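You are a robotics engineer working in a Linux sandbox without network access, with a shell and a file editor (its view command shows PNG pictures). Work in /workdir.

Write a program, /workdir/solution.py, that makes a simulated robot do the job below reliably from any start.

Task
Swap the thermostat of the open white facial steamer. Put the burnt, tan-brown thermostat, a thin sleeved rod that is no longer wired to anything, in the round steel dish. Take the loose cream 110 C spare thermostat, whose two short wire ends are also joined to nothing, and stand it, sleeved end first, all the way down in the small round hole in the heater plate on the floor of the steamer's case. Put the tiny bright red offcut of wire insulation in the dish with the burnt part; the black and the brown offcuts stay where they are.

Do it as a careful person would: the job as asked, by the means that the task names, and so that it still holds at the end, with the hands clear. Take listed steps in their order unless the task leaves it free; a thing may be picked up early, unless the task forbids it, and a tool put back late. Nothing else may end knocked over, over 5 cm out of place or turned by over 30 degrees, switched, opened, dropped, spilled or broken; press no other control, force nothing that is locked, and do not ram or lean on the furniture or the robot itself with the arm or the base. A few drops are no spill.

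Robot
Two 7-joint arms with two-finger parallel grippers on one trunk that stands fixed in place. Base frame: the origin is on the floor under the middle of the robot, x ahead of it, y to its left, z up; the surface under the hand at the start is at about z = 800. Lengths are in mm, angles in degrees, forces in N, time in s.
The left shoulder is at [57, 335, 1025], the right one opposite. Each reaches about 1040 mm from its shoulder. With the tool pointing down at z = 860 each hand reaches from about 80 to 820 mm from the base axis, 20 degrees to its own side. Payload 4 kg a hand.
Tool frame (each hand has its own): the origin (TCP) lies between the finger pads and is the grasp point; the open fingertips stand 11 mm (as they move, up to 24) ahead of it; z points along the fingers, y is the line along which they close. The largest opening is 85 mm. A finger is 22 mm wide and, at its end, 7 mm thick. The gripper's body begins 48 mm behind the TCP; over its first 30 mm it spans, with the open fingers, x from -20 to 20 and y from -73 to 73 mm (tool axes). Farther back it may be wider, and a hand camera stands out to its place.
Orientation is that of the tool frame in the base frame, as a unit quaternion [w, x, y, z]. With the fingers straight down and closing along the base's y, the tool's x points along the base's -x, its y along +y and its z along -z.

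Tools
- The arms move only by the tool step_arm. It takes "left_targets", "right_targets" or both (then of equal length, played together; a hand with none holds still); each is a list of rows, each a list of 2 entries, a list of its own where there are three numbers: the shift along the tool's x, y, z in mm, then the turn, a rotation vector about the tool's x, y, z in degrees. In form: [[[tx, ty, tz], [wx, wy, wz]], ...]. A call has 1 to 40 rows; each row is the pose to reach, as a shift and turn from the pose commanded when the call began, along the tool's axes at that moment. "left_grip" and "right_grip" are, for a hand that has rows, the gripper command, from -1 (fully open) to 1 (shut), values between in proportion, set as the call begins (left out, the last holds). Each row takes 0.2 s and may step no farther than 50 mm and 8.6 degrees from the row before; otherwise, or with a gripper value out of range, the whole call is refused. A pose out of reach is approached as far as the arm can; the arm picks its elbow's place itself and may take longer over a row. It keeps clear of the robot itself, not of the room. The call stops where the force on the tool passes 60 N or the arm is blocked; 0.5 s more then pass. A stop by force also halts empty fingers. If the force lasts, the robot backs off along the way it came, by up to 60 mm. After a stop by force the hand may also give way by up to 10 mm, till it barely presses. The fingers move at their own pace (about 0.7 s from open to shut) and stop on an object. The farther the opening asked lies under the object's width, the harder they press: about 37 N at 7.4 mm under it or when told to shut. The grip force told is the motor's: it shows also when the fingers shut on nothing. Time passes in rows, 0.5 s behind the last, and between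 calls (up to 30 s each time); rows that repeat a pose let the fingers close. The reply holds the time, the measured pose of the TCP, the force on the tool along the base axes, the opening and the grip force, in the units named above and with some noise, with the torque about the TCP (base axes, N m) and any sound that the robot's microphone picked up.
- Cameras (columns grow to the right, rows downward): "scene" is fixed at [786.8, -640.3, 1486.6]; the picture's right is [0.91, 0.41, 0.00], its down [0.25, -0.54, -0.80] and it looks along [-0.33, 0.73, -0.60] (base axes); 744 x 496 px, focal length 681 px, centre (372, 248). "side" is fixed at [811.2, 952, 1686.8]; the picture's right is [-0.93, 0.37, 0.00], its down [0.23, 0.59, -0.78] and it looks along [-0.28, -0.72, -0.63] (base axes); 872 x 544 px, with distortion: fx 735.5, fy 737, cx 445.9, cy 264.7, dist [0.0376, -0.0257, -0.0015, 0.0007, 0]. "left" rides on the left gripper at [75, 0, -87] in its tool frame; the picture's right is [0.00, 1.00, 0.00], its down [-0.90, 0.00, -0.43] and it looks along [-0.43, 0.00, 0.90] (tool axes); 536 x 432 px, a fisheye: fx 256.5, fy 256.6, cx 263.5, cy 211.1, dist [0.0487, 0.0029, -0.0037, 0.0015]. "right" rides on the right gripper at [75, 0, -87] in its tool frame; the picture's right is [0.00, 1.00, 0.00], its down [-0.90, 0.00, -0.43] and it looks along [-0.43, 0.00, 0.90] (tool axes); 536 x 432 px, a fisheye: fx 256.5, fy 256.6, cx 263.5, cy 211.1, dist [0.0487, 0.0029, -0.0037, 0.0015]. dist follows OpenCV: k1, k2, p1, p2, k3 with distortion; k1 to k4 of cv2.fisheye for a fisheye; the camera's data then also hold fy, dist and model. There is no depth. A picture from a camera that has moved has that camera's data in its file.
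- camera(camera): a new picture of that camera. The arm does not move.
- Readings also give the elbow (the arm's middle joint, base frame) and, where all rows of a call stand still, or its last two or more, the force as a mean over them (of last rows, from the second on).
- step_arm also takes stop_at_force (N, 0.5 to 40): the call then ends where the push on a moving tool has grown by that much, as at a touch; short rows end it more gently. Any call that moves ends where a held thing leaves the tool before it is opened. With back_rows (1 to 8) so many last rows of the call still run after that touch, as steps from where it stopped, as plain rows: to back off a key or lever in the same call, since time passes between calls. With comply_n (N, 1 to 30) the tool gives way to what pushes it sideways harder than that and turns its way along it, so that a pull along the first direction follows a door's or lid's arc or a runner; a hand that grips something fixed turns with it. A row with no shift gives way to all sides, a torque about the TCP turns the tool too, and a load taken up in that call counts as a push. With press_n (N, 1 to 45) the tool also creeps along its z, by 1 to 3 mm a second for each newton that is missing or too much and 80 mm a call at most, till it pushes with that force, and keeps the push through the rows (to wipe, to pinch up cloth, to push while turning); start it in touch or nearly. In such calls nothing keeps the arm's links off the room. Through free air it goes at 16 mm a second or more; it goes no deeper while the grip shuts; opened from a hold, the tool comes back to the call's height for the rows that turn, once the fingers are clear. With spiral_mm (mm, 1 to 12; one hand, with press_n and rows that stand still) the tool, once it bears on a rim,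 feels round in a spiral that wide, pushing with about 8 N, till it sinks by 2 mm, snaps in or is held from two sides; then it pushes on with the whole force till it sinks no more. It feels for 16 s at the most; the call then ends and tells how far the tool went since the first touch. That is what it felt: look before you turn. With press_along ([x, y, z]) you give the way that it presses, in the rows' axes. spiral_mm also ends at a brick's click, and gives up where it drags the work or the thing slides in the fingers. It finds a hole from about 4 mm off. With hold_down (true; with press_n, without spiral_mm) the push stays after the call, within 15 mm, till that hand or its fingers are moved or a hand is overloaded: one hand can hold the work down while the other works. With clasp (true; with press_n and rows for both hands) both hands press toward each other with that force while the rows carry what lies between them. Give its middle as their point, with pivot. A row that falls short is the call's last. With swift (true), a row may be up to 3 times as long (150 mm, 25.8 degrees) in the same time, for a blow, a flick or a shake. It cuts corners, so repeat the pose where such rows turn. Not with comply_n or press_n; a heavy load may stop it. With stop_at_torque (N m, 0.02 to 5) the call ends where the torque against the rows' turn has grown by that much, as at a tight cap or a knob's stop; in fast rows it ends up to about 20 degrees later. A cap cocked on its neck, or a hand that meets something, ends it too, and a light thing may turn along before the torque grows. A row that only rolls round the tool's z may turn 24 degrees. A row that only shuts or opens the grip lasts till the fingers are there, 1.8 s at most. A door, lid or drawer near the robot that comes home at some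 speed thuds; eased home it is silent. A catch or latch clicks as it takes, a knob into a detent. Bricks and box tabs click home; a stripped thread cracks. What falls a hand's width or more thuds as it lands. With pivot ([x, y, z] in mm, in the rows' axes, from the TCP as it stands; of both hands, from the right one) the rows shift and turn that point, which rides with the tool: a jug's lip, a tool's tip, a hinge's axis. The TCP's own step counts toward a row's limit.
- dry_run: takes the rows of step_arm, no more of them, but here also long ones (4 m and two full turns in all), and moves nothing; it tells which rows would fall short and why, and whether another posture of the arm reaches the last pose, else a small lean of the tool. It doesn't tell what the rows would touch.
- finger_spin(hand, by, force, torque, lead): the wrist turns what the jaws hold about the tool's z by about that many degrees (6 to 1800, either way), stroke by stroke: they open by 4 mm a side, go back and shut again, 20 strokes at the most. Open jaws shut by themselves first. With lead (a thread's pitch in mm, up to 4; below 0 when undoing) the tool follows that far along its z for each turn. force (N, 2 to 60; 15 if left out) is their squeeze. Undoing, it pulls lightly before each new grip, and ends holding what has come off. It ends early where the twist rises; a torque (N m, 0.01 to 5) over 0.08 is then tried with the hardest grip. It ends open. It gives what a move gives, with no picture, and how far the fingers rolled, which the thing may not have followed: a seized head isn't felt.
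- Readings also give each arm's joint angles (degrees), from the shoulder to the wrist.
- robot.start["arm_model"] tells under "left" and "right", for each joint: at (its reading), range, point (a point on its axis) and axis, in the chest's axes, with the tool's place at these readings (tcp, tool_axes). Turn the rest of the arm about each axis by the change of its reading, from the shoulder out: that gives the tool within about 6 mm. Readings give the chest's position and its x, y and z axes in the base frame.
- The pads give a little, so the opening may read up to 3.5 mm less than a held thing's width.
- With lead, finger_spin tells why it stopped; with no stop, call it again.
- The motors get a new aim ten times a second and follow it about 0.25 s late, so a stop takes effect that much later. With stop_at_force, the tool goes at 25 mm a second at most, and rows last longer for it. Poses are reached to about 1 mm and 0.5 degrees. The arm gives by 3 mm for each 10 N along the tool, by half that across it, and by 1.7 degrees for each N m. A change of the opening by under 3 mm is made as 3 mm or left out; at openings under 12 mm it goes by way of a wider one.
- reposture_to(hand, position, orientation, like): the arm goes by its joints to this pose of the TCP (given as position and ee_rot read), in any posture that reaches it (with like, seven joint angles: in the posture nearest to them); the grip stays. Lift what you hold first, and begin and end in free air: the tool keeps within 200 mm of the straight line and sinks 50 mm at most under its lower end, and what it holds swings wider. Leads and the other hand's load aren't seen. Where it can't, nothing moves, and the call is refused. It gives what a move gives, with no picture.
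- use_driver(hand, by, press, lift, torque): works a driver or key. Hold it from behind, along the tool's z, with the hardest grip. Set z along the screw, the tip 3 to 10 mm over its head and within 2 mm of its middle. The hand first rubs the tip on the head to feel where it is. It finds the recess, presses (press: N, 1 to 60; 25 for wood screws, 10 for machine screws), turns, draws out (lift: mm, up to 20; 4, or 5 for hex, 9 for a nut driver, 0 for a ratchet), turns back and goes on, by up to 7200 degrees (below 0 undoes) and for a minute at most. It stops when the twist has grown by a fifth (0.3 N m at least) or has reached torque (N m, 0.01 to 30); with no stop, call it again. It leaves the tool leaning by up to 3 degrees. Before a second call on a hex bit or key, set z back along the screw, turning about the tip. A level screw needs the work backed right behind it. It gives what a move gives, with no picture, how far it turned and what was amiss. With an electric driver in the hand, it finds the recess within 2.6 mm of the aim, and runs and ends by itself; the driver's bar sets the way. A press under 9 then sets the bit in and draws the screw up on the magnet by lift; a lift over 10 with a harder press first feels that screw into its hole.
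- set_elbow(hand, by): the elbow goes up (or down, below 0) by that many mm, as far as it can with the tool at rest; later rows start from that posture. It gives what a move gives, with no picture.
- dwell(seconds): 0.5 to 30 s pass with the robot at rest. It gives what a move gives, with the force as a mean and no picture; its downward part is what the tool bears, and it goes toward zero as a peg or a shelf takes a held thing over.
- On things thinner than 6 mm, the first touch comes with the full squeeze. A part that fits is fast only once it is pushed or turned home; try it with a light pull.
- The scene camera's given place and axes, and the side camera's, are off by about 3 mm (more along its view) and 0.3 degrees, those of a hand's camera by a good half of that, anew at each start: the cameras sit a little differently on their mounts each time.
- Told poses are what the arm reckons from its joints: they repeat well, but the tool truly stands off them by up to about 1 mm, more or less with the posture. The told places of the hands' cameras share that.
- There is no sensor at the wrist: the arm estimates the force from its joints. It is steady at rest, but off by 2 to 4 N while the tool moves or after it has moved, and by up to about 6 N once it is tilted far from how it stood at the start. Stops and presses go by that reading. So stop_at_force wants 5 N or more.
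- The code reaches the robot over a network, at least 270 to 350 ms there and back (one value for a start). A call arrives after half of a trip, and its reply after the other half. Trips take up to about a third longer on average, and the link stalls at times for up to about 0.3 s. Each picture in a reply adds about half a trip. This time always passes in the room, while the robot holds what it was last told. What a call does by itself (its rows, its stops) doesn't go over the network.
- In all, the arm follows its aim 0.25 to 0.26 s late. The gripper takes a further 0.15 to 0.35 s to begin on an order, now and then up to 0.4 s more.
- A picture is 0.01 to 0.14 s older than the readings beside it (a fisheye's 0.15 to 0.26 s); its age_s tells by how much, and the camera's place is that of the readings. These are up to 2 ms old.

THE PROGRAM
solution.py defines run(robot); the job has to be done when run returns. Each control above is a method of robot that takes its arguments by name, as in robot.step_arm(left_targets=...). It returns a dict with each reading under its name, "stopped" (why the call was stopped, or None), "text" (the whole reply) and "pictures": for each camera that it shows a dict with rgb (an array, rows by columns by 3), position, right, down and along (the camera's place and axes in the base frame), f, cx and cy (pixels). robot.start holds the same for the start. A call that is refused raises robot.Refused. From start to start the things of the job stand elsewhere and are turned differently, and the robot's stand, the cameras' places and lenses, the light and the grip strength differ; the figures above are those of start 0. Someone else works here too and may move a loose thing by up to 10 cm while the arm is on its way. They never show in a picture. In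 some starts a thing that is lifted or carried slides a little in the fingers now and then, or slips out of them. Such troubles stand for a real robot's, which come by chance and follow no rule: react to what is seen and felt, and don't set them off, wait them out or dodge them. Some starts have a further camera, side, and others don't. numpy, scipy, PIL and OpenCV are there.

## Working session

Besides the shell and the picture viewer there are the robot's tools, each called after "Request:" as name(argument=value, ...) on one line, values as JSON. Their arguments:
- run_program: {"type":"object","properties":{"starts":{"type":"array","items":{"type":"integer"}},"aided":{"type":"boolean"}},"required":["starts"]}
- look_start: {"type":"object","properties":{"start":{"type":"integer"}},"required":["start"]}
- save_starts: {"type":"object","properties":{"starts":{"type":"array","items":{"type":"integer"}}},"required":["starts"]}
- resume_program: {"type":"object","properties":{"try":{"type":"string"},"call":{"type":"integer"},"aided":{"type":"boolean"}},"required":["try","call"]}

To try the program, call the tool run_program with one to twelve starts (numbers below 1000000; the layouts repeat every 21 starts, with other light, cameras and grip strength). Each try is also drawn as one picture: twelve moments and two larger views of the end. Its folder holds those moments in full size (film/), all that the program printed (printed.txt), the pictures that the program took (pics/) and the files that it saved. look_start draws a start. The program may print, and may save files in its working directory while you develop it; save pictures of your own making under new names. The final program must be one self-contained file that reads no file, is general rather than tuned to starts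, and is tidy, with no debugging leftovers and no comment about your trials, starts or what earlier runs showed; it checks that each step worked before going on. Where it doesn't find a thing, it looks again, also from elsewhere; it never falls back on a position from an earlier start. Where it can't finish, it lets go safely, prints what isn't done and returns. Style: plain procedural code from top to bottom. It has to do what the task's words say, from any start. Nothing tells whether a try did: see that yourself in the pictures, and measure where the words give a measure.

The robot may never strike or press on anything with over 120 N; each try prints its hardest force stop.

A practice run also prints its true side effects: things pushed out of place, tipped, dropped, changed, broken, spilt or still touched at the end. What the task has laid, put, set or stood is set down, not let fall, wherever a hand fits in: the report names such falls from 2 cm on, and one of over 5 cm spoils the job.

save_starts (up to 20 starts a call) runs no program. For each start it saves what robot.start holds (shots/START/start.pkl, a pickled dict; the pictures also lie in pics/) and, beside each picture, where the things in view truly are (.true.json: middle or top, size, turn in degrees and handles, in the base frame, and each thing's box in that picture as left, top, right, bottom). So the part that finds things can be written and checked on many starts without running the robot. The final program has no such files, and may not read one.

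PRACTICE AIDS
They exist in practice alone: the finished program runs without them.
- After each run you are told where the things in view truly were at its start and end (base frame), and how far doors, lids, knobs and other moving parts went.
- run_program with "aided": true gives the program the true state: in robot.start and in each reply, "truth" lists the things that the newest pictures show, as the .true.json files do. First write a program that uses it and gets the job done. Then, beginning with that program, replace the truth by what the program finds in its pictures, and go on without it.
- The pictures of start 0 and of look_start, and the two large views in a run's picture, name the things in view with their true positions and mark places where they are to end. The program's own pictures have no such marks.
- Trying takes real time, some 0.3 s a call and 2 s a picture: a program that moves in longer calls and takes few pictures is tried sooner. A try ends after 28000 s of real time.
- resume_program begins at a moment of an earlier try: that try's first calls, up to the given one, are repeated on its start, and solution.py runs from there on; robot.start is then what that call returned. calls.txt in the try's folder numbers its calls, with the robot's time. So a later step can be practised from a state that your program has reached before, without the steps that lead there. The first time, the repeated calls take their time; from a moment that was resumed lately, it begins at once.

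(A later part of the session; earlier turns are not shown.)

```bash
cd /workdir; cat > mont.py <<'E'
import cv2,numpy as np,sys
def mont(files,out,cols,scale=1.0,labels=None):
    ims=[]
    for i,f in enumerate(files):
        im=cv2.imread(f) if isinstance(f,str) else f
        if scale!=1: im=cv2.resize(im,None,fx=scale,fy=scale,interpolation=cv2.INTER_AREA if scale<1 else cv2.INTER_CUBIC)
        im=im.copy()
        if labels: cv2.putText(im,str(labels[i]),(5,18),0,0.6,(0,255,0),2)
        ims.append(im)
    h=max(i.shape[0] for i in ims);w=max(i.shape[1] for i in ims)
    rows=(len(ims)+cols-1)//cols
    M=np.zeros((rows*h,cols*w,3),np.uint8)
    for k,im in enumerate(ims):
        M[k//cols*h:k//cols*h+im.shape[0],k%cols*w:k%cols*w+im.shape[1]]=im
    cv2.imwrite(out,M)
E
mkdir -p v; python3 -c "
from mont import *
mont([f'shots/{s}/pics/000_scene.png' for s in range(0,6)],'v/a.png',2,1,list(range(0,6)))
mont([f'shots/{s}/pics/000_scene.png' for s in range(6,21)],'v/b.png',3,0.75,list(range(6,21)))
"
```

```text
(no output)
```

View /workdir/v/a.png

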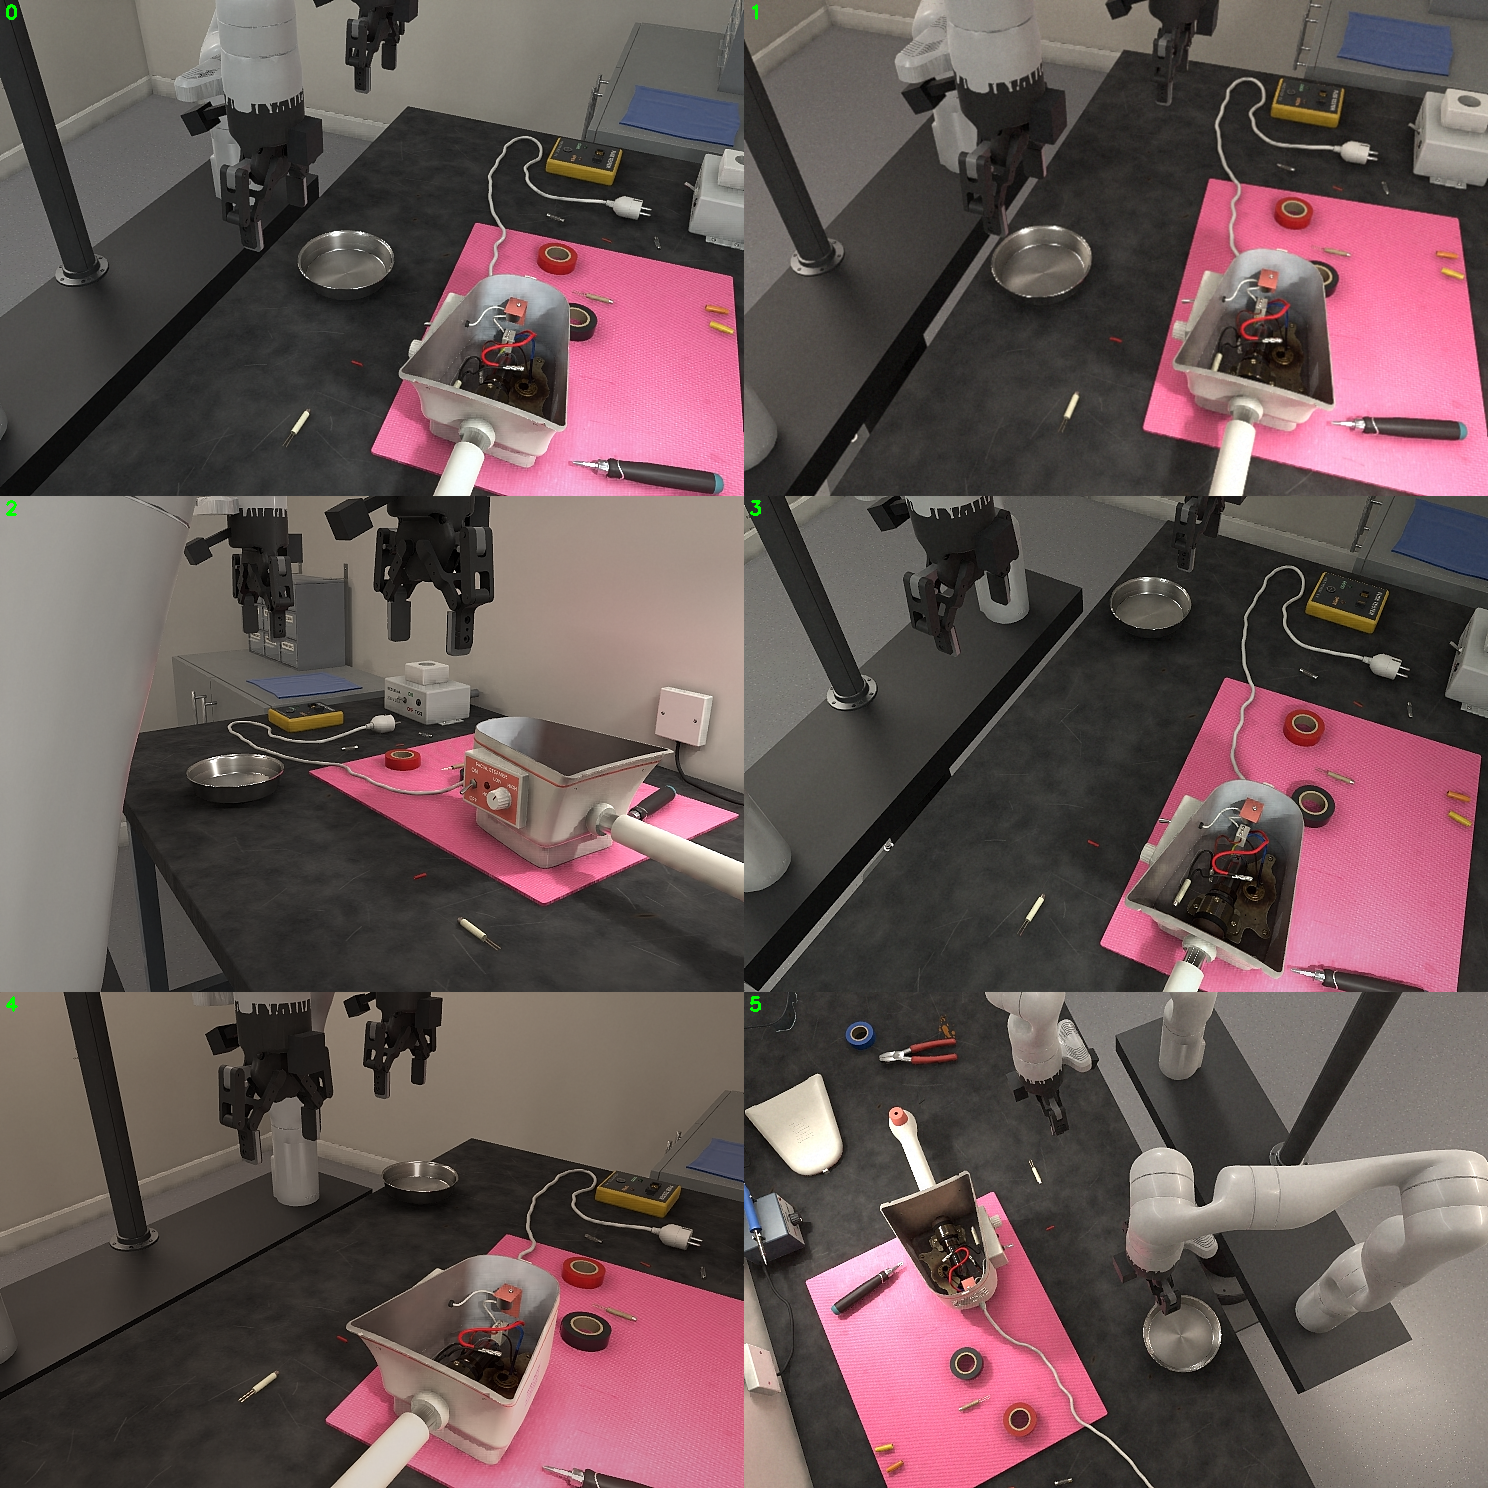

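View /workdir/v/b.png

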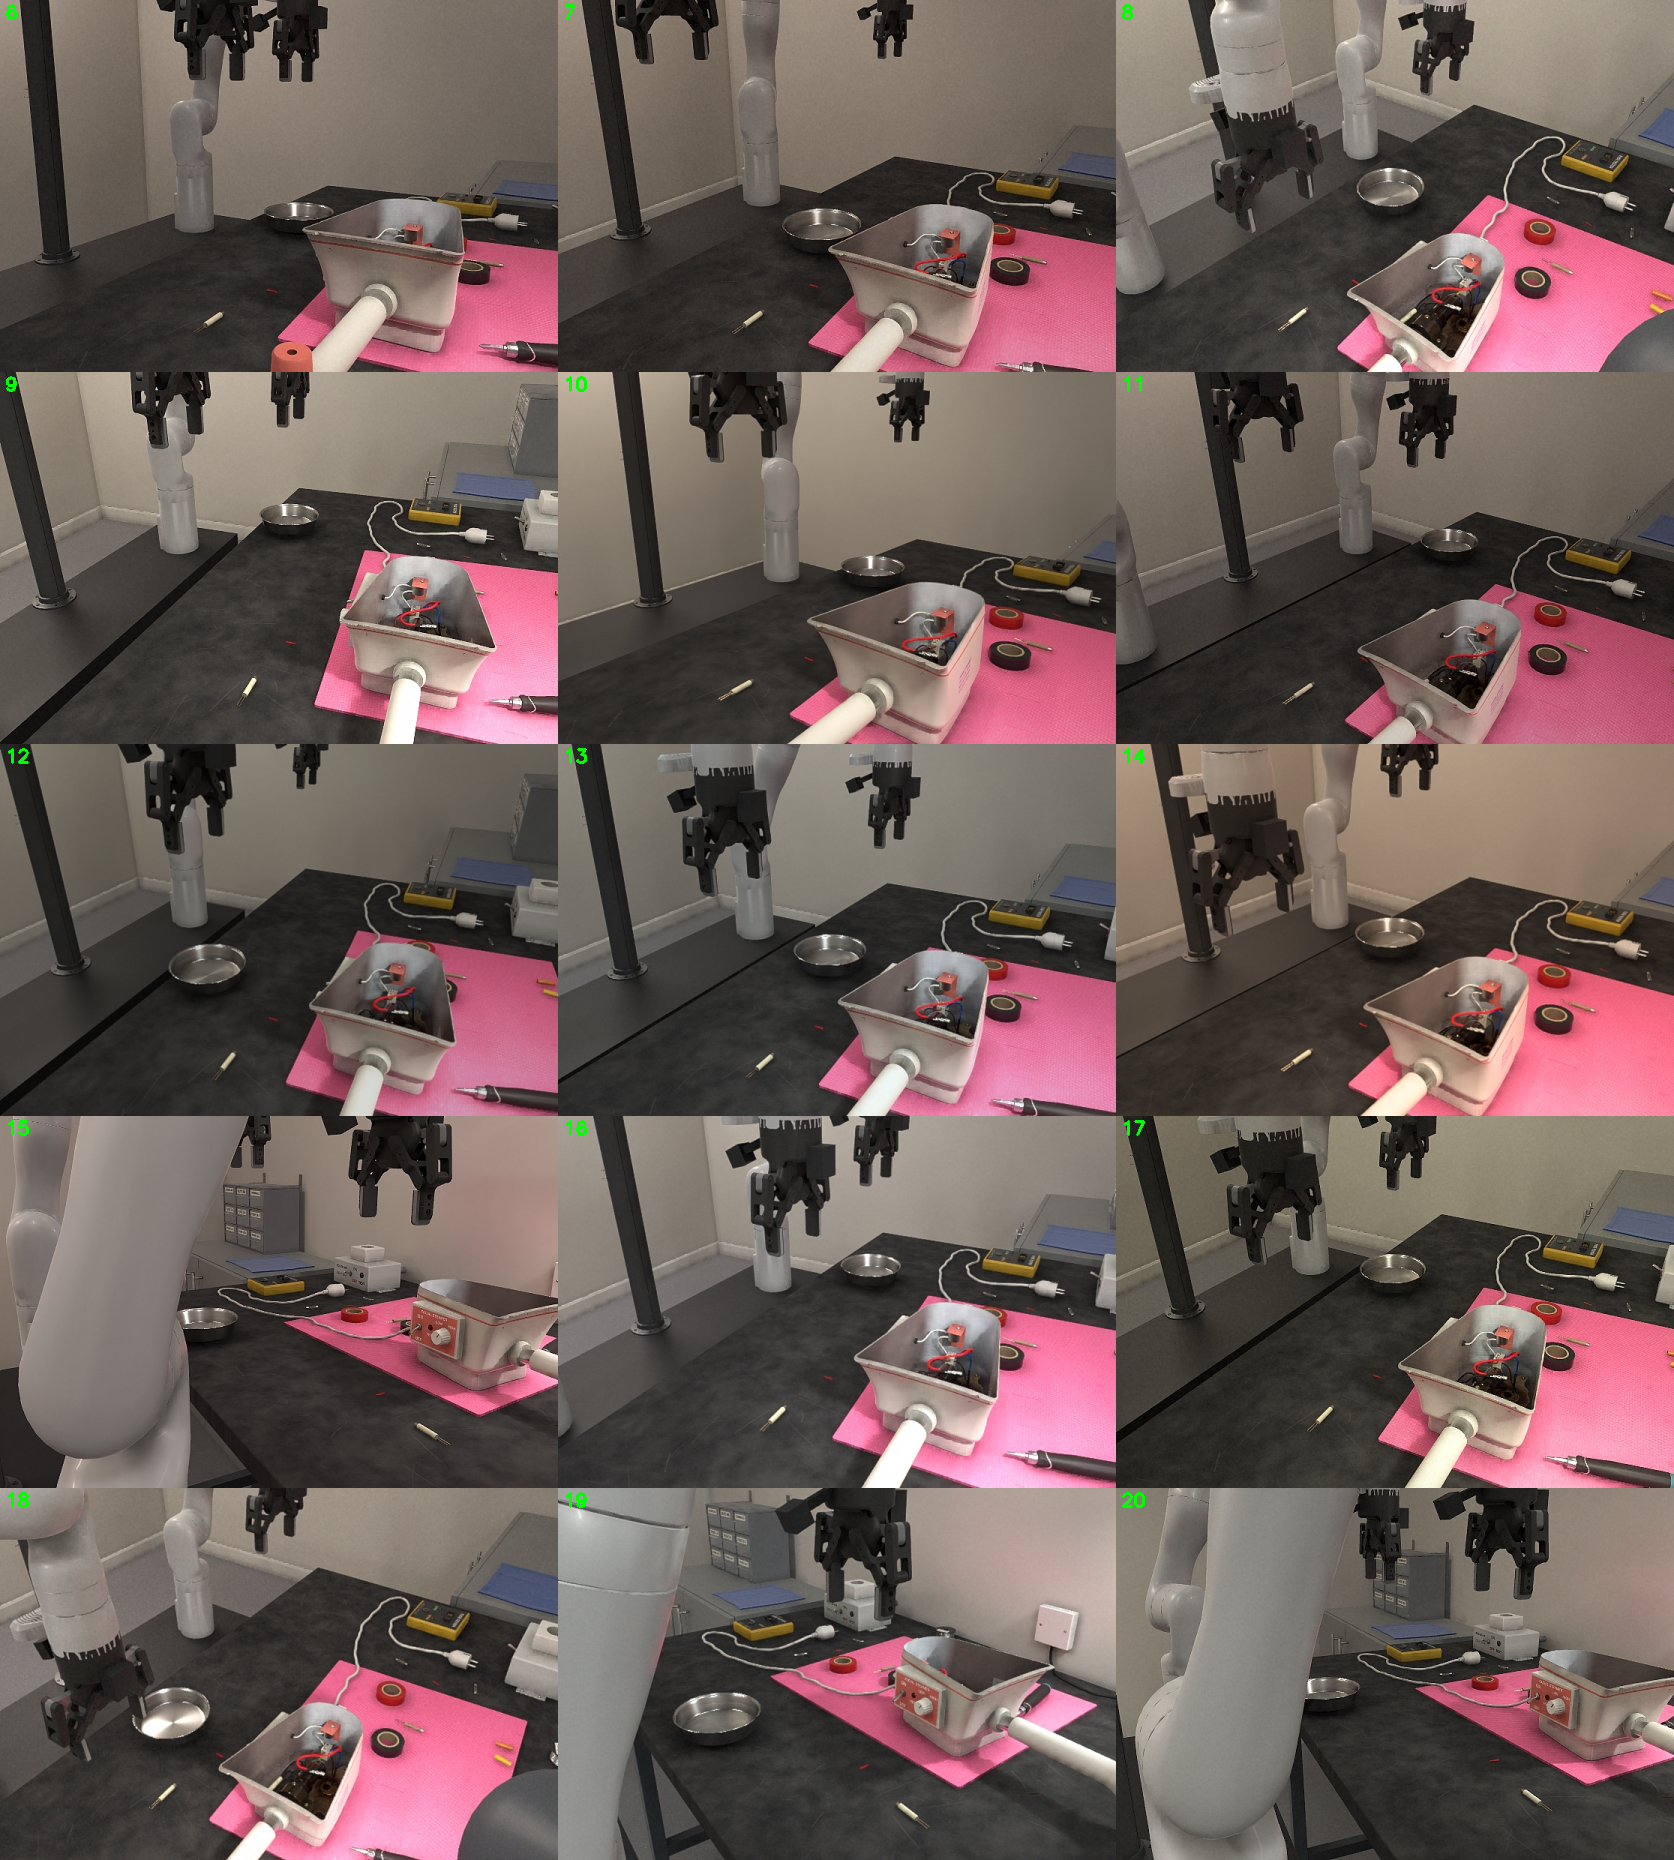

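```bash
cd /workdir; cat > base.py <<'E'
import numpy as np, cv2, pickle
from scipy.spatial.transform import Rotation as Rot
S={}
def rot_of(q): return Rot.from_quat([q[1],q[2],q[3],q[0]]).as_matrix()
def pose(h): return np.array(S['r'][h+'_position'],float), rot_of(S['r'][h+'_ee_rot'])
def down(yaw=0,tilt=0,roll=0):
    return Rot.from_euler('z',yaw,degrees=True).as_matrix()@np.diag([-1.,1,-1])@Rot.from_euler('yx',[tilt,roll],degrees=True).as_matrix()
def rows_to(h,p,R,n=None,mm=45,deg=8):
    p0,R0=pose(h)
    t=R0.T@(np.array(p,float)-p0); w=Rot.from_matrix(R0.T@R).as_rotvec(degrees=True)
    if n is None: n=int(max(1,np.ceil(np.linalg.norm(t)/mm),np.ceil(np.linalg.norm(w)/deg)))
    return [[(t*k/n).tolist(),(w*k/n).tolist()] for k in range(1,n+1)]
def move(h,p,R,grip=None,mm=45,deg=8,hold=1,**kw):
    rows=rows_to(h,p,R,mm=mm,deg=deg); rows+= [rows[-1]]*hold
    a={h+'_targets':rows}
    if grip is not None: a[h+'_grip']=grip
    S['r']=r=S['robot'].step_arm(**a,**kw)
    p1,R1=pose(h)
    print(h,'->',np.round(p,1),'at',p1,'rot err %.2f'%np.degrees(Rot.from_matrix(R1.T@R).magnitude()),'F',r[h+'_ft_force'],'open',r[h+'_opening'],'stop',r['stopped'],'pics',list(r.get('pictures',{})),'t',r['time'],'q',r[h+'_joint angles'])
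    return r
def snap(c,name):
    r=S['robot'].camera(camera=c)
    pic=r['pictures'][c]
    d=dict(pic); d['reading']={k:v for k,v in S['r'].items() if k not in('pictures',)}
    pickle.dump(d,open(name+'.pkl','wb'))
    return pic
E
cat > body.py <<'E'
def run(robot):
    S['robot']=robot; S['r']=robot.start
    move('left',[450,400,1100],down())
    r=move('right',[640,-40,1100],down())
    print(r['text'])
    r=robot.camera(camera='right'); print(r['text'], list(r))
    snap('right','a0')
    move('right',[780,-40,1050],down()); snap('right','a1')
    move('right',[790,-40,1000],down()); snap('right','a2')
    move('right',[750,-60,990],down()); snap('right','a3')
    move('right',[723,-40,990],down(),grip=1); snap('right','a4')
    snap('scene','a4s'); snap('side','a4d')
    move('right',[723,-40,1000],down(45)); snap('right','a5')
    move('right',[723,-10,1000],down(90)); snap('right','a6');snap('scene','a6s'); snap('side','a6d')
    move('right',[723,30,1000],down(90),grip=-1); snap('right','a7')
    move('right',[723,-40,1050],down(0))
    move('right',[500,-181,1000],down(0)); snap('right','b0')
    move('right',[490,-181,870],down(0)); snap('right','b1')
    move('right',[500,-50,870],down(0)); snap('right','b2')
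    move('right',[450,-200,1050],down(0))
    move('left',[769,220,1050],down()); snap('left','c0')
    move('left',[769,220,880],down()); snap('left','c1')
    move('left',[500,220,1050],down()); snap('left','c2')
E
cat base.py body.py > solution.py
```

```text
(no output)
```

Request:
run_program(starts=[0], aided=true)

```text
start 0: the program ran to its end; ended at 45 s after 36 calls; force stops 0; side effects: none; picture: runs/003_start0/film.png
truly, at the start (base frame, mm): burnt thermostat middle [769.0, 220.0, 809.0], turned -90.0 degrees; steel parts dish middle [405.0, 110.0, 821.0], turned -123.0 degrees; spare thermostat middle [480.0, -181.0, 804.0], turned 0.0 degrees; heater hole top [723.0, -40.0, 819.0], turned -90.0 degrees; heat knob middle [595.0, -74.0, 889.0], turned to 35.0 degrees (shut -35.0, open 35.0); steamer power switch middle [592.0, -19.0, 884.0], turned to -25.0 degrees (shut -25.0, open 25.0); white switch lead middle [655.0, 13.0, 900.0]; wired thermostat middle [646.0, -82.0, 844.0], turned 177.0 degrees; thermostat lead middle [664.0, -54.0, 861.0]; thermostat lead middle [649.0, -30.0, 842.0]; red wire splice middle [705.0, -48.0, 882.0], turned 106.0 degrees; white lamp lead middle [669.0, 26.0, 881.0]; brown wire splice middle [669.0, -35.0, 842.0], turned 16.0 degrees; red wire middle [696.0, -10.0, 884.0]; facial steamer middle [695.0, -57.0, 875.0], turned -90.0 degrees; brown wire middle [669.0, 5.0, 851.0]
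truly, at the end (base frame, mm): burnt thermostat middle [769.0, 220.0, 809.0], turned -90.0 degrees; steel parts dish middle [405.0, 110.0, 821.0], turned -123.0 degrees; spare thermostat middle [480.0, -181.0, 804.0], turned 0.0 degrees; heater hole top [723.0, -40.0, 819.0], turned -90.0 degrees; insulation offcut middle [500.0, -50.0, 802.0], turned -90.0 degrees; heat knob middle [595.0, -74.0, 889.0], turned to 35.0 degrees (shut -35.0, open 35.0); steamer power switch middle [592.0, -19.0, 884.0], turned to -25.0 degrees (shut -25.0, open 25.0); white switch lead middle [655.0, 13.0, 900.0]; white lamp lead middle [669.0, 26.0, 881.0]; wired thermostat middle [646.0, -82.0, 844.0], turned 177.0 degrees; insulating tape middle [700.0, 285.0, 814.0], turned 50.0 degrees; steam nozzle middle [695.0, -300.0, 870.0], turned to -0.0 degrees (shut 0.0, open 90.0); thermostat lead middle [664.0, -54.0, 861.0]; thermostat lead middle [649.0, -30.0, 842.0]; brown wire middle [669.0, 5.0, 851.0]; red wire splice middle [705.0, -48.0, 882.0], turned 106.0 degrees
truly, parts that move: heat knob turns from -35 (shut) to 35 (open) degrees: 35 at the start, 35 to 35 on the way, 35 at the end; steamer power switch turns from -25 (shut) to 25 (open) degrees: -25 at the start, -25 to -25 on the way, -25 at the end; steam nozzle turns from 0 (shut) to 90 (open) degrees: -0 at the start, -0 to -0 on the way, -0 at the end; front strap screw turns from 0 (shut) to 540 (open) degrees: 0 at the start, 0 to 0 on the way, 0 at the end
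topped', 'text', 'taken', 'truth', 'pictures']
right -> [ 780  -40 1050] at [ 621.8  -48.8 1095.7] rot err 0.11 F [2.1, 0.4, 0.1] open 85.2 stop None pics [] t 7.3 q [25.7, 56.5, -15.4, 6.2, 14.4, 117.4, 152.4]
right -> [ 790  -40 1000] at [ 624.1  -48.7 1094.5] rot err 0.26 F [-0.5, 1.9, 2.1] open 85.2 stop None pics [] t 9.0 q [25.9, 57.7, -15.1, 3.7, 14.6, 118.6, 153.0]
right -> [750 -60 990] at [ 626.4  -49.  1091.8] rot err 0.26 F [1.1, 1.2, -0.8] open 85.2 stop None pics [] t 10.5 q [25.9, 58.2, -15.1, 3.1, 14.6, 118.6, 153.2]
right -> [723 -40 990] at [ 636.6  -49.2 1079.1] rot err 0.49 F [1.9, 2.4, 1.1] open 0.0 stop None pics [] t 13.5 q [25.4, 59.8, -21.7, 2.2, 21.0, 117.6, 153.6]
right -> [ 723  -40 1000] at [ 638.2  -48.6 1077.2] rot err 44.20 F [1.3, 0.7, 1.3] open 0.0 stop None pics [] t 16.3 q [25.4, 60.1, -21.6, 2.0, 21.0, 117.5, 154.4]
right -> [ 723  -10 1000] at [ 643.5  -46.  1069.7] rot err 81.86 F [3.0, 1.0, 0.7] open 0.0 stop None pics [] t 20.1 q [25.9, 60.4, -5.8, 1.9, 6.0, 116.7, 162.2]
right -> [ 723   30 1000] at [ 643.6  -46.1 1069.7] rot err 81.17 F [-0.1, 1.5, -1.2] open 85.2 stop None pics [] t 23.1 q [25.6, 60.4, -6.1, 2.1, 5.8, 116.6, 162.9]
right -> [ 723  -40 1050] at [ 643.6  -46.1 1069.6] rot err 8.88 F [-0.1, 1.5, -1.1] open 85.2 stop None pics [] t 24.6 q [25.6, 60.4, -6.1, 2.1, 5.8, 116.6, 162.9]
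right -> [ 500 -181 1000] at [ 499.8 -180.7 1000.1] rot err 0.32 F [1.7, 1.4, -1.5] open 85.2 stop None pics [] t 27.6 q [10.9, 24.0, -11.7, 85.3, 5.3, 71.2, 156.7]
right -> [ 490 -181  870] at [ 490.5 -181.1  869.1] rot err 0.28 F [3.9, 0.3, 0.4] open 85.2 stop None pics [] t 29.7 q [11.9, 31.8, -10.2, 99.6, 6.8, 49.1, 155.1]
right -> [500 -50 870] at [500.2 -49.7 870.2] rot err 0.32 F [0.5, 1.5, 1.0] open 85.2 stop None pics [] t 32.0 q [25.8, 39.2, -11.0, 84.9, 8.4, 56.9, 141.0]
right -> [ 450 -200 1050] at [ 449.4 -200.7 1050.1] rot err 0.26 F [-2.1, 0.8, 1.4] open 85.2 stop None pics [] t 34.7 q [9.1, 14.8, -11.9, 88.8, 3.1, 76.4, 158.7]
left -> [ 769  220 1050] at [ 705.   256.2 1059.9] rot err 0.11 F [-0.5, 0.2, -0.2] open 85.2 stop None pics [] t 37.8 q [5.3, 61.6, -48.8, 4.1, 47.3, 115.6, 171.3]
left -> [769 220 880] at [767.9 219.6 879.6] rot err 0.11 F [-0.2, -0.3, 1.2] open 85.2 stop None pics [] t 40.5 q [8.3, 77.0, -46.1, 2.5, 45.8, 101.2, 169.9]
left -> [ 500  220 1050] at [ 500.5  220.2 1050.7] rot err 0.11 F [-0.1, 0.8, 0.2] open 85.2 stop None pics [] t 44.2 q [-23.6, 33.8, -66.5, 79.4, 30.8, 86.2, 139.1]
```

```bash
cd /workdir; ls runs/003_start0 runs/003_start0/pics; head -c 2500 runs/003_start0/printed.txt; cat runs/003_start0/calls.txt | head -8; ls runs
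```

```text
runs/003_start0:
a0.pkl
a1.pkl
a2.pkl
a3.pkl
a4.pkl
a4d.pkl
a4s.pkl
a5.pkl
a6.pkl
a6d.pkl
a6s.pkl
a7.pkl
b0.pkl
b1.pkl
b2.pkl
c0.pkl
c1.pkl
c2.pkl
calls.txt
film
film.png
pics
printed.txt
solution.py

runs/003_start0/pics:
000_left.json
000_left.png
000_right.json
000_right.png
000_scene.json
000_scene.png
000_side.json
000_side.png
003_right.json
003_right.png
004_right.json
004_right.png
007_right.json
007_right.png
009_right.json
009_right.png
012_right.json
012_right.png
014_right.json
014_right.png
015_scene.json
015_scene.png
016_side.json
016_side.png
018_right.json
018_right.png
021_right.json
021_right.png
022_scene.json
022_scene.png
023_side.json
023_side.png
025_right.json
025_right.png
029_right.json
029_right.png
031_right.json
031_right.png
033_right.json
033_right.png
037_left.json
037_left.png
040_left.json
040_left.png
042_left.json
042_left.png
left -> [ 450  400 1100] at [ 449.5  400.5 1100. ] rot err 0.11 F [-1.2, -0.8, -0.7] open 85.2 stop None pics [] t 1.9 q [-57.7, 26.0, -74.1, 82.2, 24.8, 90.2, 165.4]
right -> [ 640  -40 1100] at [ 620.   -49.1 1097.5] rot err 0.11 F [1.7, 1.3, 0.3] open 85.2 stop None pics [] t 4.5 q [25.0, 56.6, -29.7, 6.8, 27.8, 117.4, 151.2]
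time: 4.5
left_position: [449.7, 400.1, 1100.2]
left_ee_rot: [0.0, 0.0, 1.0, 0.0]
left_ft_force: [-1.0, -1.0, -0.7]
left_torque: [0.01, -0.12, 0.0]
left_opening: 85.2
left_gripper_force: 0.0
left_joint angles: [-57.6, 25.9, -74.1, 82.2, 24.8, 90.2, 165.3]
left_elbow: [147.0, 485.8, 1406.1]
right_position: [620.0, -49.1, 1097.5]
right_ee_rot: [0.001, 0.0, 1.0, 0.0]
right_ft_force: [1.7, 1.3, 0.3]
right_torque: [-0.27, 0.23, 0.11]
right_opening: 85.2
right_gripper_force: 0.1
right_joint angles: [25.0, 56.6, -29.7, 6.8, 27.8, 117.4, 151.2]
right_elbow: [378.9, -188.1, 1259.1]
right hand out of reach, approached as far as the arm can: row 5 (row 5: joint 6 at its end (1 is at the shoulder); short by 22.0 mm and 0.0 degrees)
right joints allow a turn about the tool's z of: [320.0, -20.0]
chest position: [0.0, -0.1, 1024.7]
chest axes: [[1.0, 0.0, 0.0], [0.0, 1.0, 0.0], [0.0, 0.0, 1.0]]
taken ['stopped', 'text', 'taken', 'truth', 'pictures']
right -> [ 780  -40 1050] at [ 621.8  -48.8 1095.7] rot err 0.11 F [2.1, 0.4, 0.1] open 85.2 stop None pics [] t 7.3 q [25.7, 56.5, -15.4, 6.2, 14.4, 117.4, 152.4]
right -> [ 790  -40 1000] at [ 624.1  -48.7 1094.5] rot err 0.26 F [-0.5, 1.9, 2.1] open 85.2 stop None pics [] t 9.0 q [25.9, 57.7, -15.1, 3.7, 14.6, 118.6, 153.0]
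right -> [750 -60 990] at [ 626.4  -49.  1091.8] rot err 0.26 F [1.1, 1.2, -0.8] open 85.2 stop None pics [] t 10.5 q [25.9, 58.2, -15.1, 3.1, 14.6, 118.6, 153.2]
right -> [723 -40 990] at [ 636.6  -49.2 1079.1] rot err 0.49 F [1.9, 2.4, 1.1] open 0.0 stop None pics [] t 13.5 q [25.4, 59.8, -21.7, 2.2, 21.0, 117.6, 153.6]
right -> [ 723  -40 1000] at [ 638.2  -48.6 1077.2] rot err 44.20 F [1.3, 0.7, 1.3] open 0.0 stop None pics [] t 16.3 q [25.4, 60.1, -21.6, 2.0, 21.0, 117.5, 154.4]
right -> [ 723  -10 1000] at [ 643.5  -46.  1069.7] rot err 81.86 F [3.0, 1.0, 0.7] open 0.0 stop None pics [] t 20.1 q [25.9, 60.4, -5.8, 1.9, 6.0, 116.7, 162.2]
right -> [ 723   30 1000] at [ 643.6  -46.1 1069.7] rot err 81.17 F [-0.1, 1.5, -1.2] open 85.2 stop None pics [] t 23.1 q [25.6, 60.4, -6.1, 2.1, 5.8, 116.6, 162.9]
right -> [ 723  -40 1050] at [ 643.6  -46.1 1069.6] rot err 8.88 F [-0.11 1.9 s step_arm
2 4.5 s step_arm
3 4.8 s camera
4 5.3 s camera
5 7.3 s step_arm
6 7.7 s camera
7 9.0 s step_arm
8 9.3 s camera
003_start0
```

```bash
cd /workdir; python3 -c "
from mont import *
d='runs/003_start0/pics/'
mont([d+f for f in ['004_right.png','021_right.png','031_right.png','033_right.png','040_left.png','037_left.png']],'v/a.png',2,1.5,['a0','a6','b1','b2','c1','c0'])
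"
```

```text
(no output)
```

View /workdir/v/a.png

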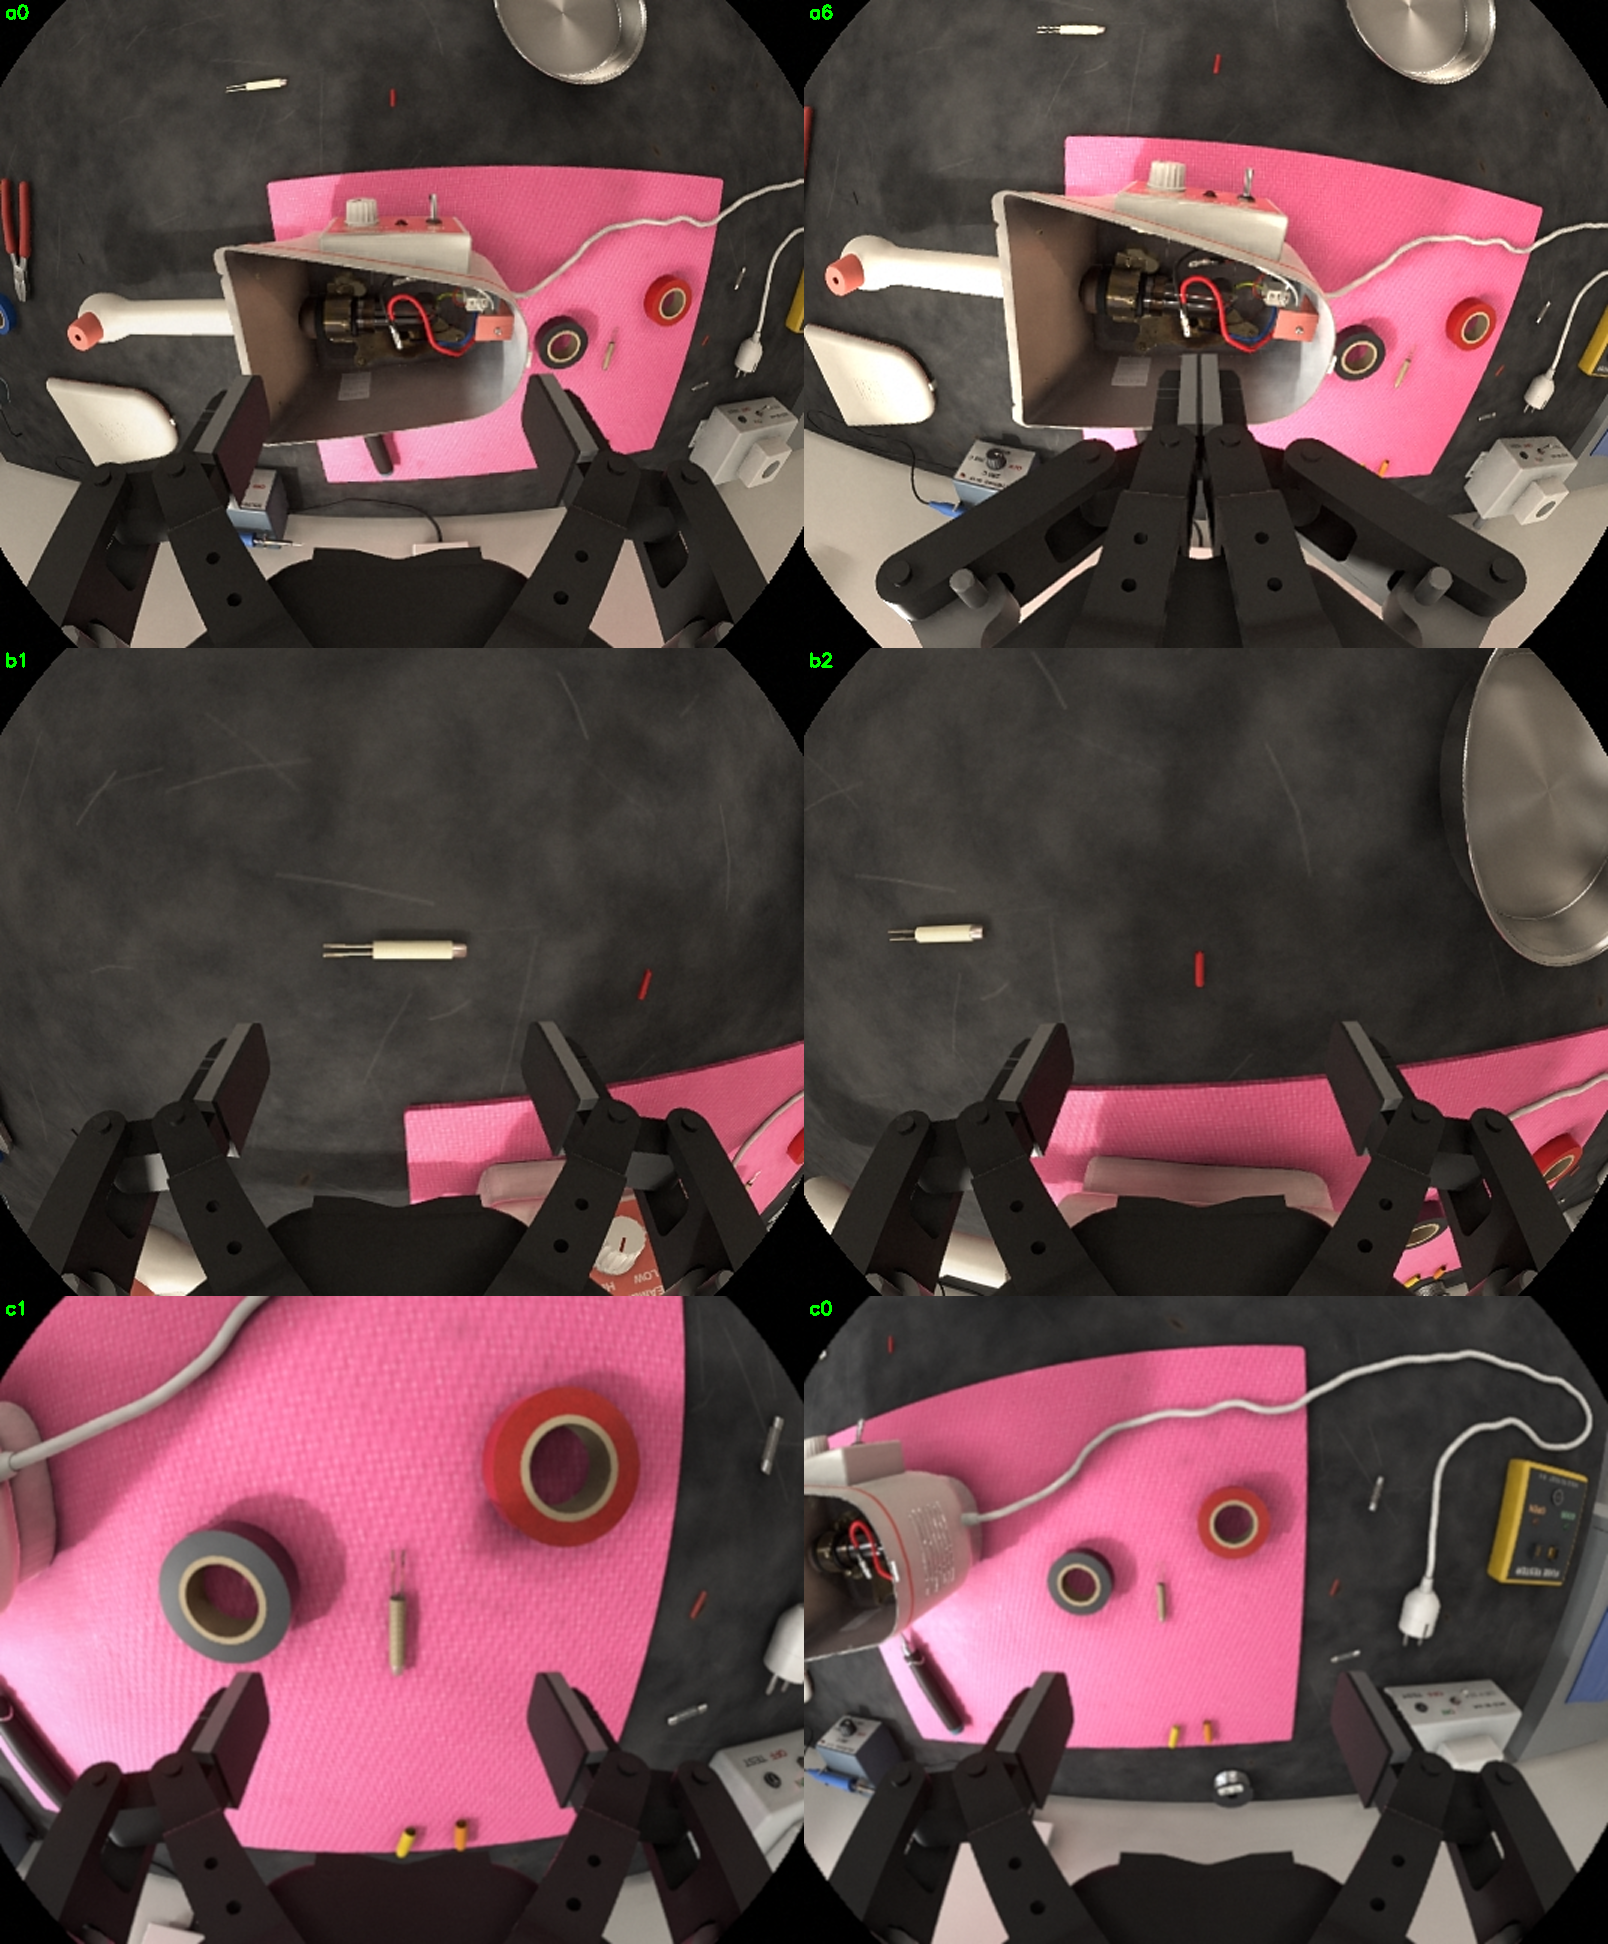

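```bash
cd /workdir; cat > kin.py <<'E'
import numpy as np, pickle
from scipy.spatial.transform import Rotation as Rot
from scipy.optimize import least_squares
st=pickle.load(open('/workdir/shots/0/start.pkl','rb'))
AM=st['arm_model']; CH=np.array(st['chest position'])
def rodr(a,t):
    K=np.array([[0,-a[2],a[1]],[a[2],0,-a[0]],[-a[1],a[0],0]])
    return np.eye(3)+np.sin(t)*K+(1-np.cos(t))*K@K
def fk(h,q,pts=False):
    m=AM[h]; R=np.eye(3); t=np.zeros(3); P=[]
    for i in range(7):
        a=np.array(m['axis'][i]); a/=np.linalg.norm(a); p=np.array(m['point'][i])
        P.append(R@p+t+CH)
        Ri=rodr(a,np.radians(q[i]-m['at'][i]))
        t=t+R@(p-Ri@p); R=R@Ri
    out=R@np.array(m['tcp'])+t+CH, R@np.array(m['tool_axes']).T
    return out+(np.array(P),) if pts else out
def ik(h,p,R,q0,w=0.002):
    rg=np.array(AM[h]['range']); q0=np.clip(q0,rg[:,0]+1,rg[:,1]-1)
    def f(q):
        a,B=fk(h,q)
        return np.r_[a-p,200*Rot.from_matrix(B.T@R).as_rotvec(),w*(q-q0)]
    s=least_squares(f,q0,bounds=(rg[:,0],rg[:,1]))
    return s.x,np.linalg.norm(s.fun[:6])
def frame(lean,laz,xaz):
    """tool z leans by `lean` toward azimuth laz; tool x (camera side) points to azimuth xaz"""
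    R=Rot.from_euler('z',xaz-180,degrees=True).as_matrix()@np.diag([-1.,1,-1])
    ax=np.array([np.sin(np.radians(laz)),-np.cos(np.radians(laz)),0])
    return Rot.from_rotvec(ax*np.radians(lean)).as_matrix()@R
if __name__=='__main__':
    print(fk('right',[25.8, 39.2, -11.0, 84.9, 8.4, 56.9, 141.0]))
    print(fk('left',[8.3, 77.0, -46.1, 2.5, 45.8, 101.2, 169.9]))
    print(frame(25,0,0).round(2))
    for lean in (0,5,10,15,20,25):
      for z in (865,930,980):
        for xaz in (0,-90):
            q,e=ik('right',np.array([723,-40,z]),frame(lean,0,xaz),np.array([25,45,-10,50,8,70,0.]))
            print(lean,z,xaz,q.round(0),round(e,1))
E
python3 kin.py
```

```text
(array([500.87502296, -50.12358968, 870.12553574]), array([[-9.99998769e-01, -2.32447594e-04, -1.88918792e-03],
       [-2.26220615e-04,  9.99994132e-01, -3.45426854e-03],
       [ 1.88986064e-03, -3.45423403e-03, -9.99992794e-01]]))
(array([767.77133446, 219.72763661, 880.18574782]), array([[-9.99999518e-01,  4.01425095e-04,  1.24225266e-03],
       [ 4.03209640e-04,  9.99999390e-01,  1.21162228e-03],
       [-1.24156499e-03,  1.21177165e-03, -9.99998819e-01]]))
[[ 0.91  0.    0.42]
 [ 0.   -1.    0.  ]
 [ 0.42  0.   -0.91]]
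0 865 0 [  26.   78.  125.    2. -125.  103.  -24.] 1.9
0 865 -90 [  26.   78.  125.    2. -125.  103. -114.] 1.9
0 930 0 [  26.   73.  135.    2. -135.  106.  -24.] 10.8
0 930 -90 [  26.   73.  135.    2. -134.  106. -114.] 10.8
0 980 0 [  26.   69.  136.    2. -135.  108.  -24.] 19.7
0 980 -90 [  26.   69.  136.    2. -135.  108. -114.] 19.7
5 865 0 [ 24.  66.  -4.  27.   6.  82. -26.] 0.0
5 865 -90 [  26.   66.    7.   28.   -5.   82. -113.] 0.0
5 930 0 [ 24.  68.  -5.  12.   7.  95. -25.] 0.0
5 930 -90 [  24.   68.   -0.   12.    2.   95. -114.] 0.0
5 980 0 [  27.   69.  134.    2. -131.  106.  -25.] 6.4
5 980 -90 [  27.   69.  133.    2. -131.  106. -115.] 6.5
10 865 0 [ 25.  61.  -1.  41.   6.  70. -27.] 0.0
10 865 -90 [  30.   61.   14.   41.   -9.   70. -111.] 0.0
10 930 0 [ 25.  59.  -2.  32.   6.  80. -26.] 0.0
10 930 -90 [  28.   59.   10.   33.   -5.   80. -113.] 0.0
10 980 0 [ 25.  60.  -4.  21.   8.  90. -26.] 0.0
10 980 -90 [  26.   60.    5.   21.   -0.   90. -114.] 0.0
15 865 0 [ 27.  56.   1.  51.   6.  59. -29.] 0.0
15 865 -90 [  34.   57.   20.   51.  -12.   60. -110.] 0.0
15 930 0 [ 26.  54.   0.  44.   7.  69. -28.] 0.0
15 930 -90 [  32.   54.   17.   45.   -8.   69. -112.] 0.0
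15 980 0 [ 26.  53.  -1.  36.   8.  77. -27.] 0.0
15 980 -90 [  30.   53.   13.   37.   -5.   77. -113.] 0.0
20 865 0 [ 29.  53.   4.  59.   7.  50. -31.] 0.0
20 865 -90 [  38.   55.   25.   60.  -15.   51. -108.] 0.0
20 930 0 [ 28.  50.   3.  54.   8.  59. -30.] 0.0
20 930 -90 [  36.   51.   22.   54.  -10.   59. -111.] 0.0
20 980 0 [ 28.  49.   1.  47.   9.  66. -29.] 0.0
20 980 -90 [  34.   49.   19.   48.   -7.   66. -112.] 0.0
25 865 0 [ 33.  51.   8.  67.   8.  41. -33.] 0.0
25 865 -90 [  43.   53.   31.   67.  -19.   42. -106.] 0.0
25 930 0 [ 31.  47.   6.  62.   9.  50. -33.] 0.0
25 930 -90 [  41.   49.   28.   62.  -13.   50. -109.] 0.0
25 980 0 [ 30.  45.   4.  56.  10.  57. -32.] 0.0
25 980 -90 [  39.   46.   25.   57.   -9.   57. -111.] 0.0
```

```bash
cd /workdir; cat >> base.py <<'E'
def frame(lean,laz,xaz):
    R=Rot.from_euler('z',xaz-180,degrees=True).as_matrix()@np.diag([-1.,1,-1])
    ax=np.array([np.sin(np.radians(laz)),-np.cos(np.radians(laz)),0])
    return Rot.from_rotvec(ax*np.radians(lean)).as_matrix()@R
CAM=np.array([75,0,-87.])
E
sed -i "s/    print(h,'->'.*/    print(h,np.round(p),'err',np.round(p1-p,1),'%.2f'%np.degrees(Rot.from_matrix(R1.T@R).magnitude()),r['stopped'] or '')/" base.py
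cat > body.py <<'E'
def run(robot):
    S['robot']=robot; S['r']=robot.start
    move('left',[400,450,1100],down())
    move('right',[520,-100,1050],frame(10,0,90))
    move('right',[650,-40,1020],frame(25,0,0))
    k=0
    for c,lean,laz,xaz in [((730,-40,1100),25,0,0),((760,-40,1100),25,0,0),((700,-40,1100),25,0,0),((740,-80,1100),25,0,0),((740,0,1100),25,0,0),((740,-130,1100),25,0,0),
                           ((740,-60,1080),25,0,0),((780,-60,1090),25,0,0),((690,-60,1200),25,0,0),((690,-200,1130),25,20,-30),((690,-140,1100),20,20,-70),((700,-90,1090),20,20,-90)]:
        R=frame(lean,laz,xaz); move('right',np.array(c)-R@CAM,R,hold=2); snap('right',f'a{k}'); k+=1
    move('right',[723,-40,1000],frame(15,0,0),grip=0.85,hold=4)
    snap('right','b0');snap('scene','b1');snap('side','b2')
    move('right',[520,-100,1050],frame(10,0,90))
    move('right',[500,-100,950],frame(70,90,0) if 0 else frame(0,0,180))
    snap('scene','b3');snap('side','b4')
    # left camera looks at the right gripper
    move('left',[500,200,950],frame(70,-90,200),hold=2); snap('left','g0')
    move('right',[500,-100,950],frame(0,0,90),hold=2); snap('left','g1')
    move('right',[500,-100,950],frame(0,0,0),hold=2); snap('left','g2')
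E
cat base.py body.py > solution.py
```

```text
(no output)
```

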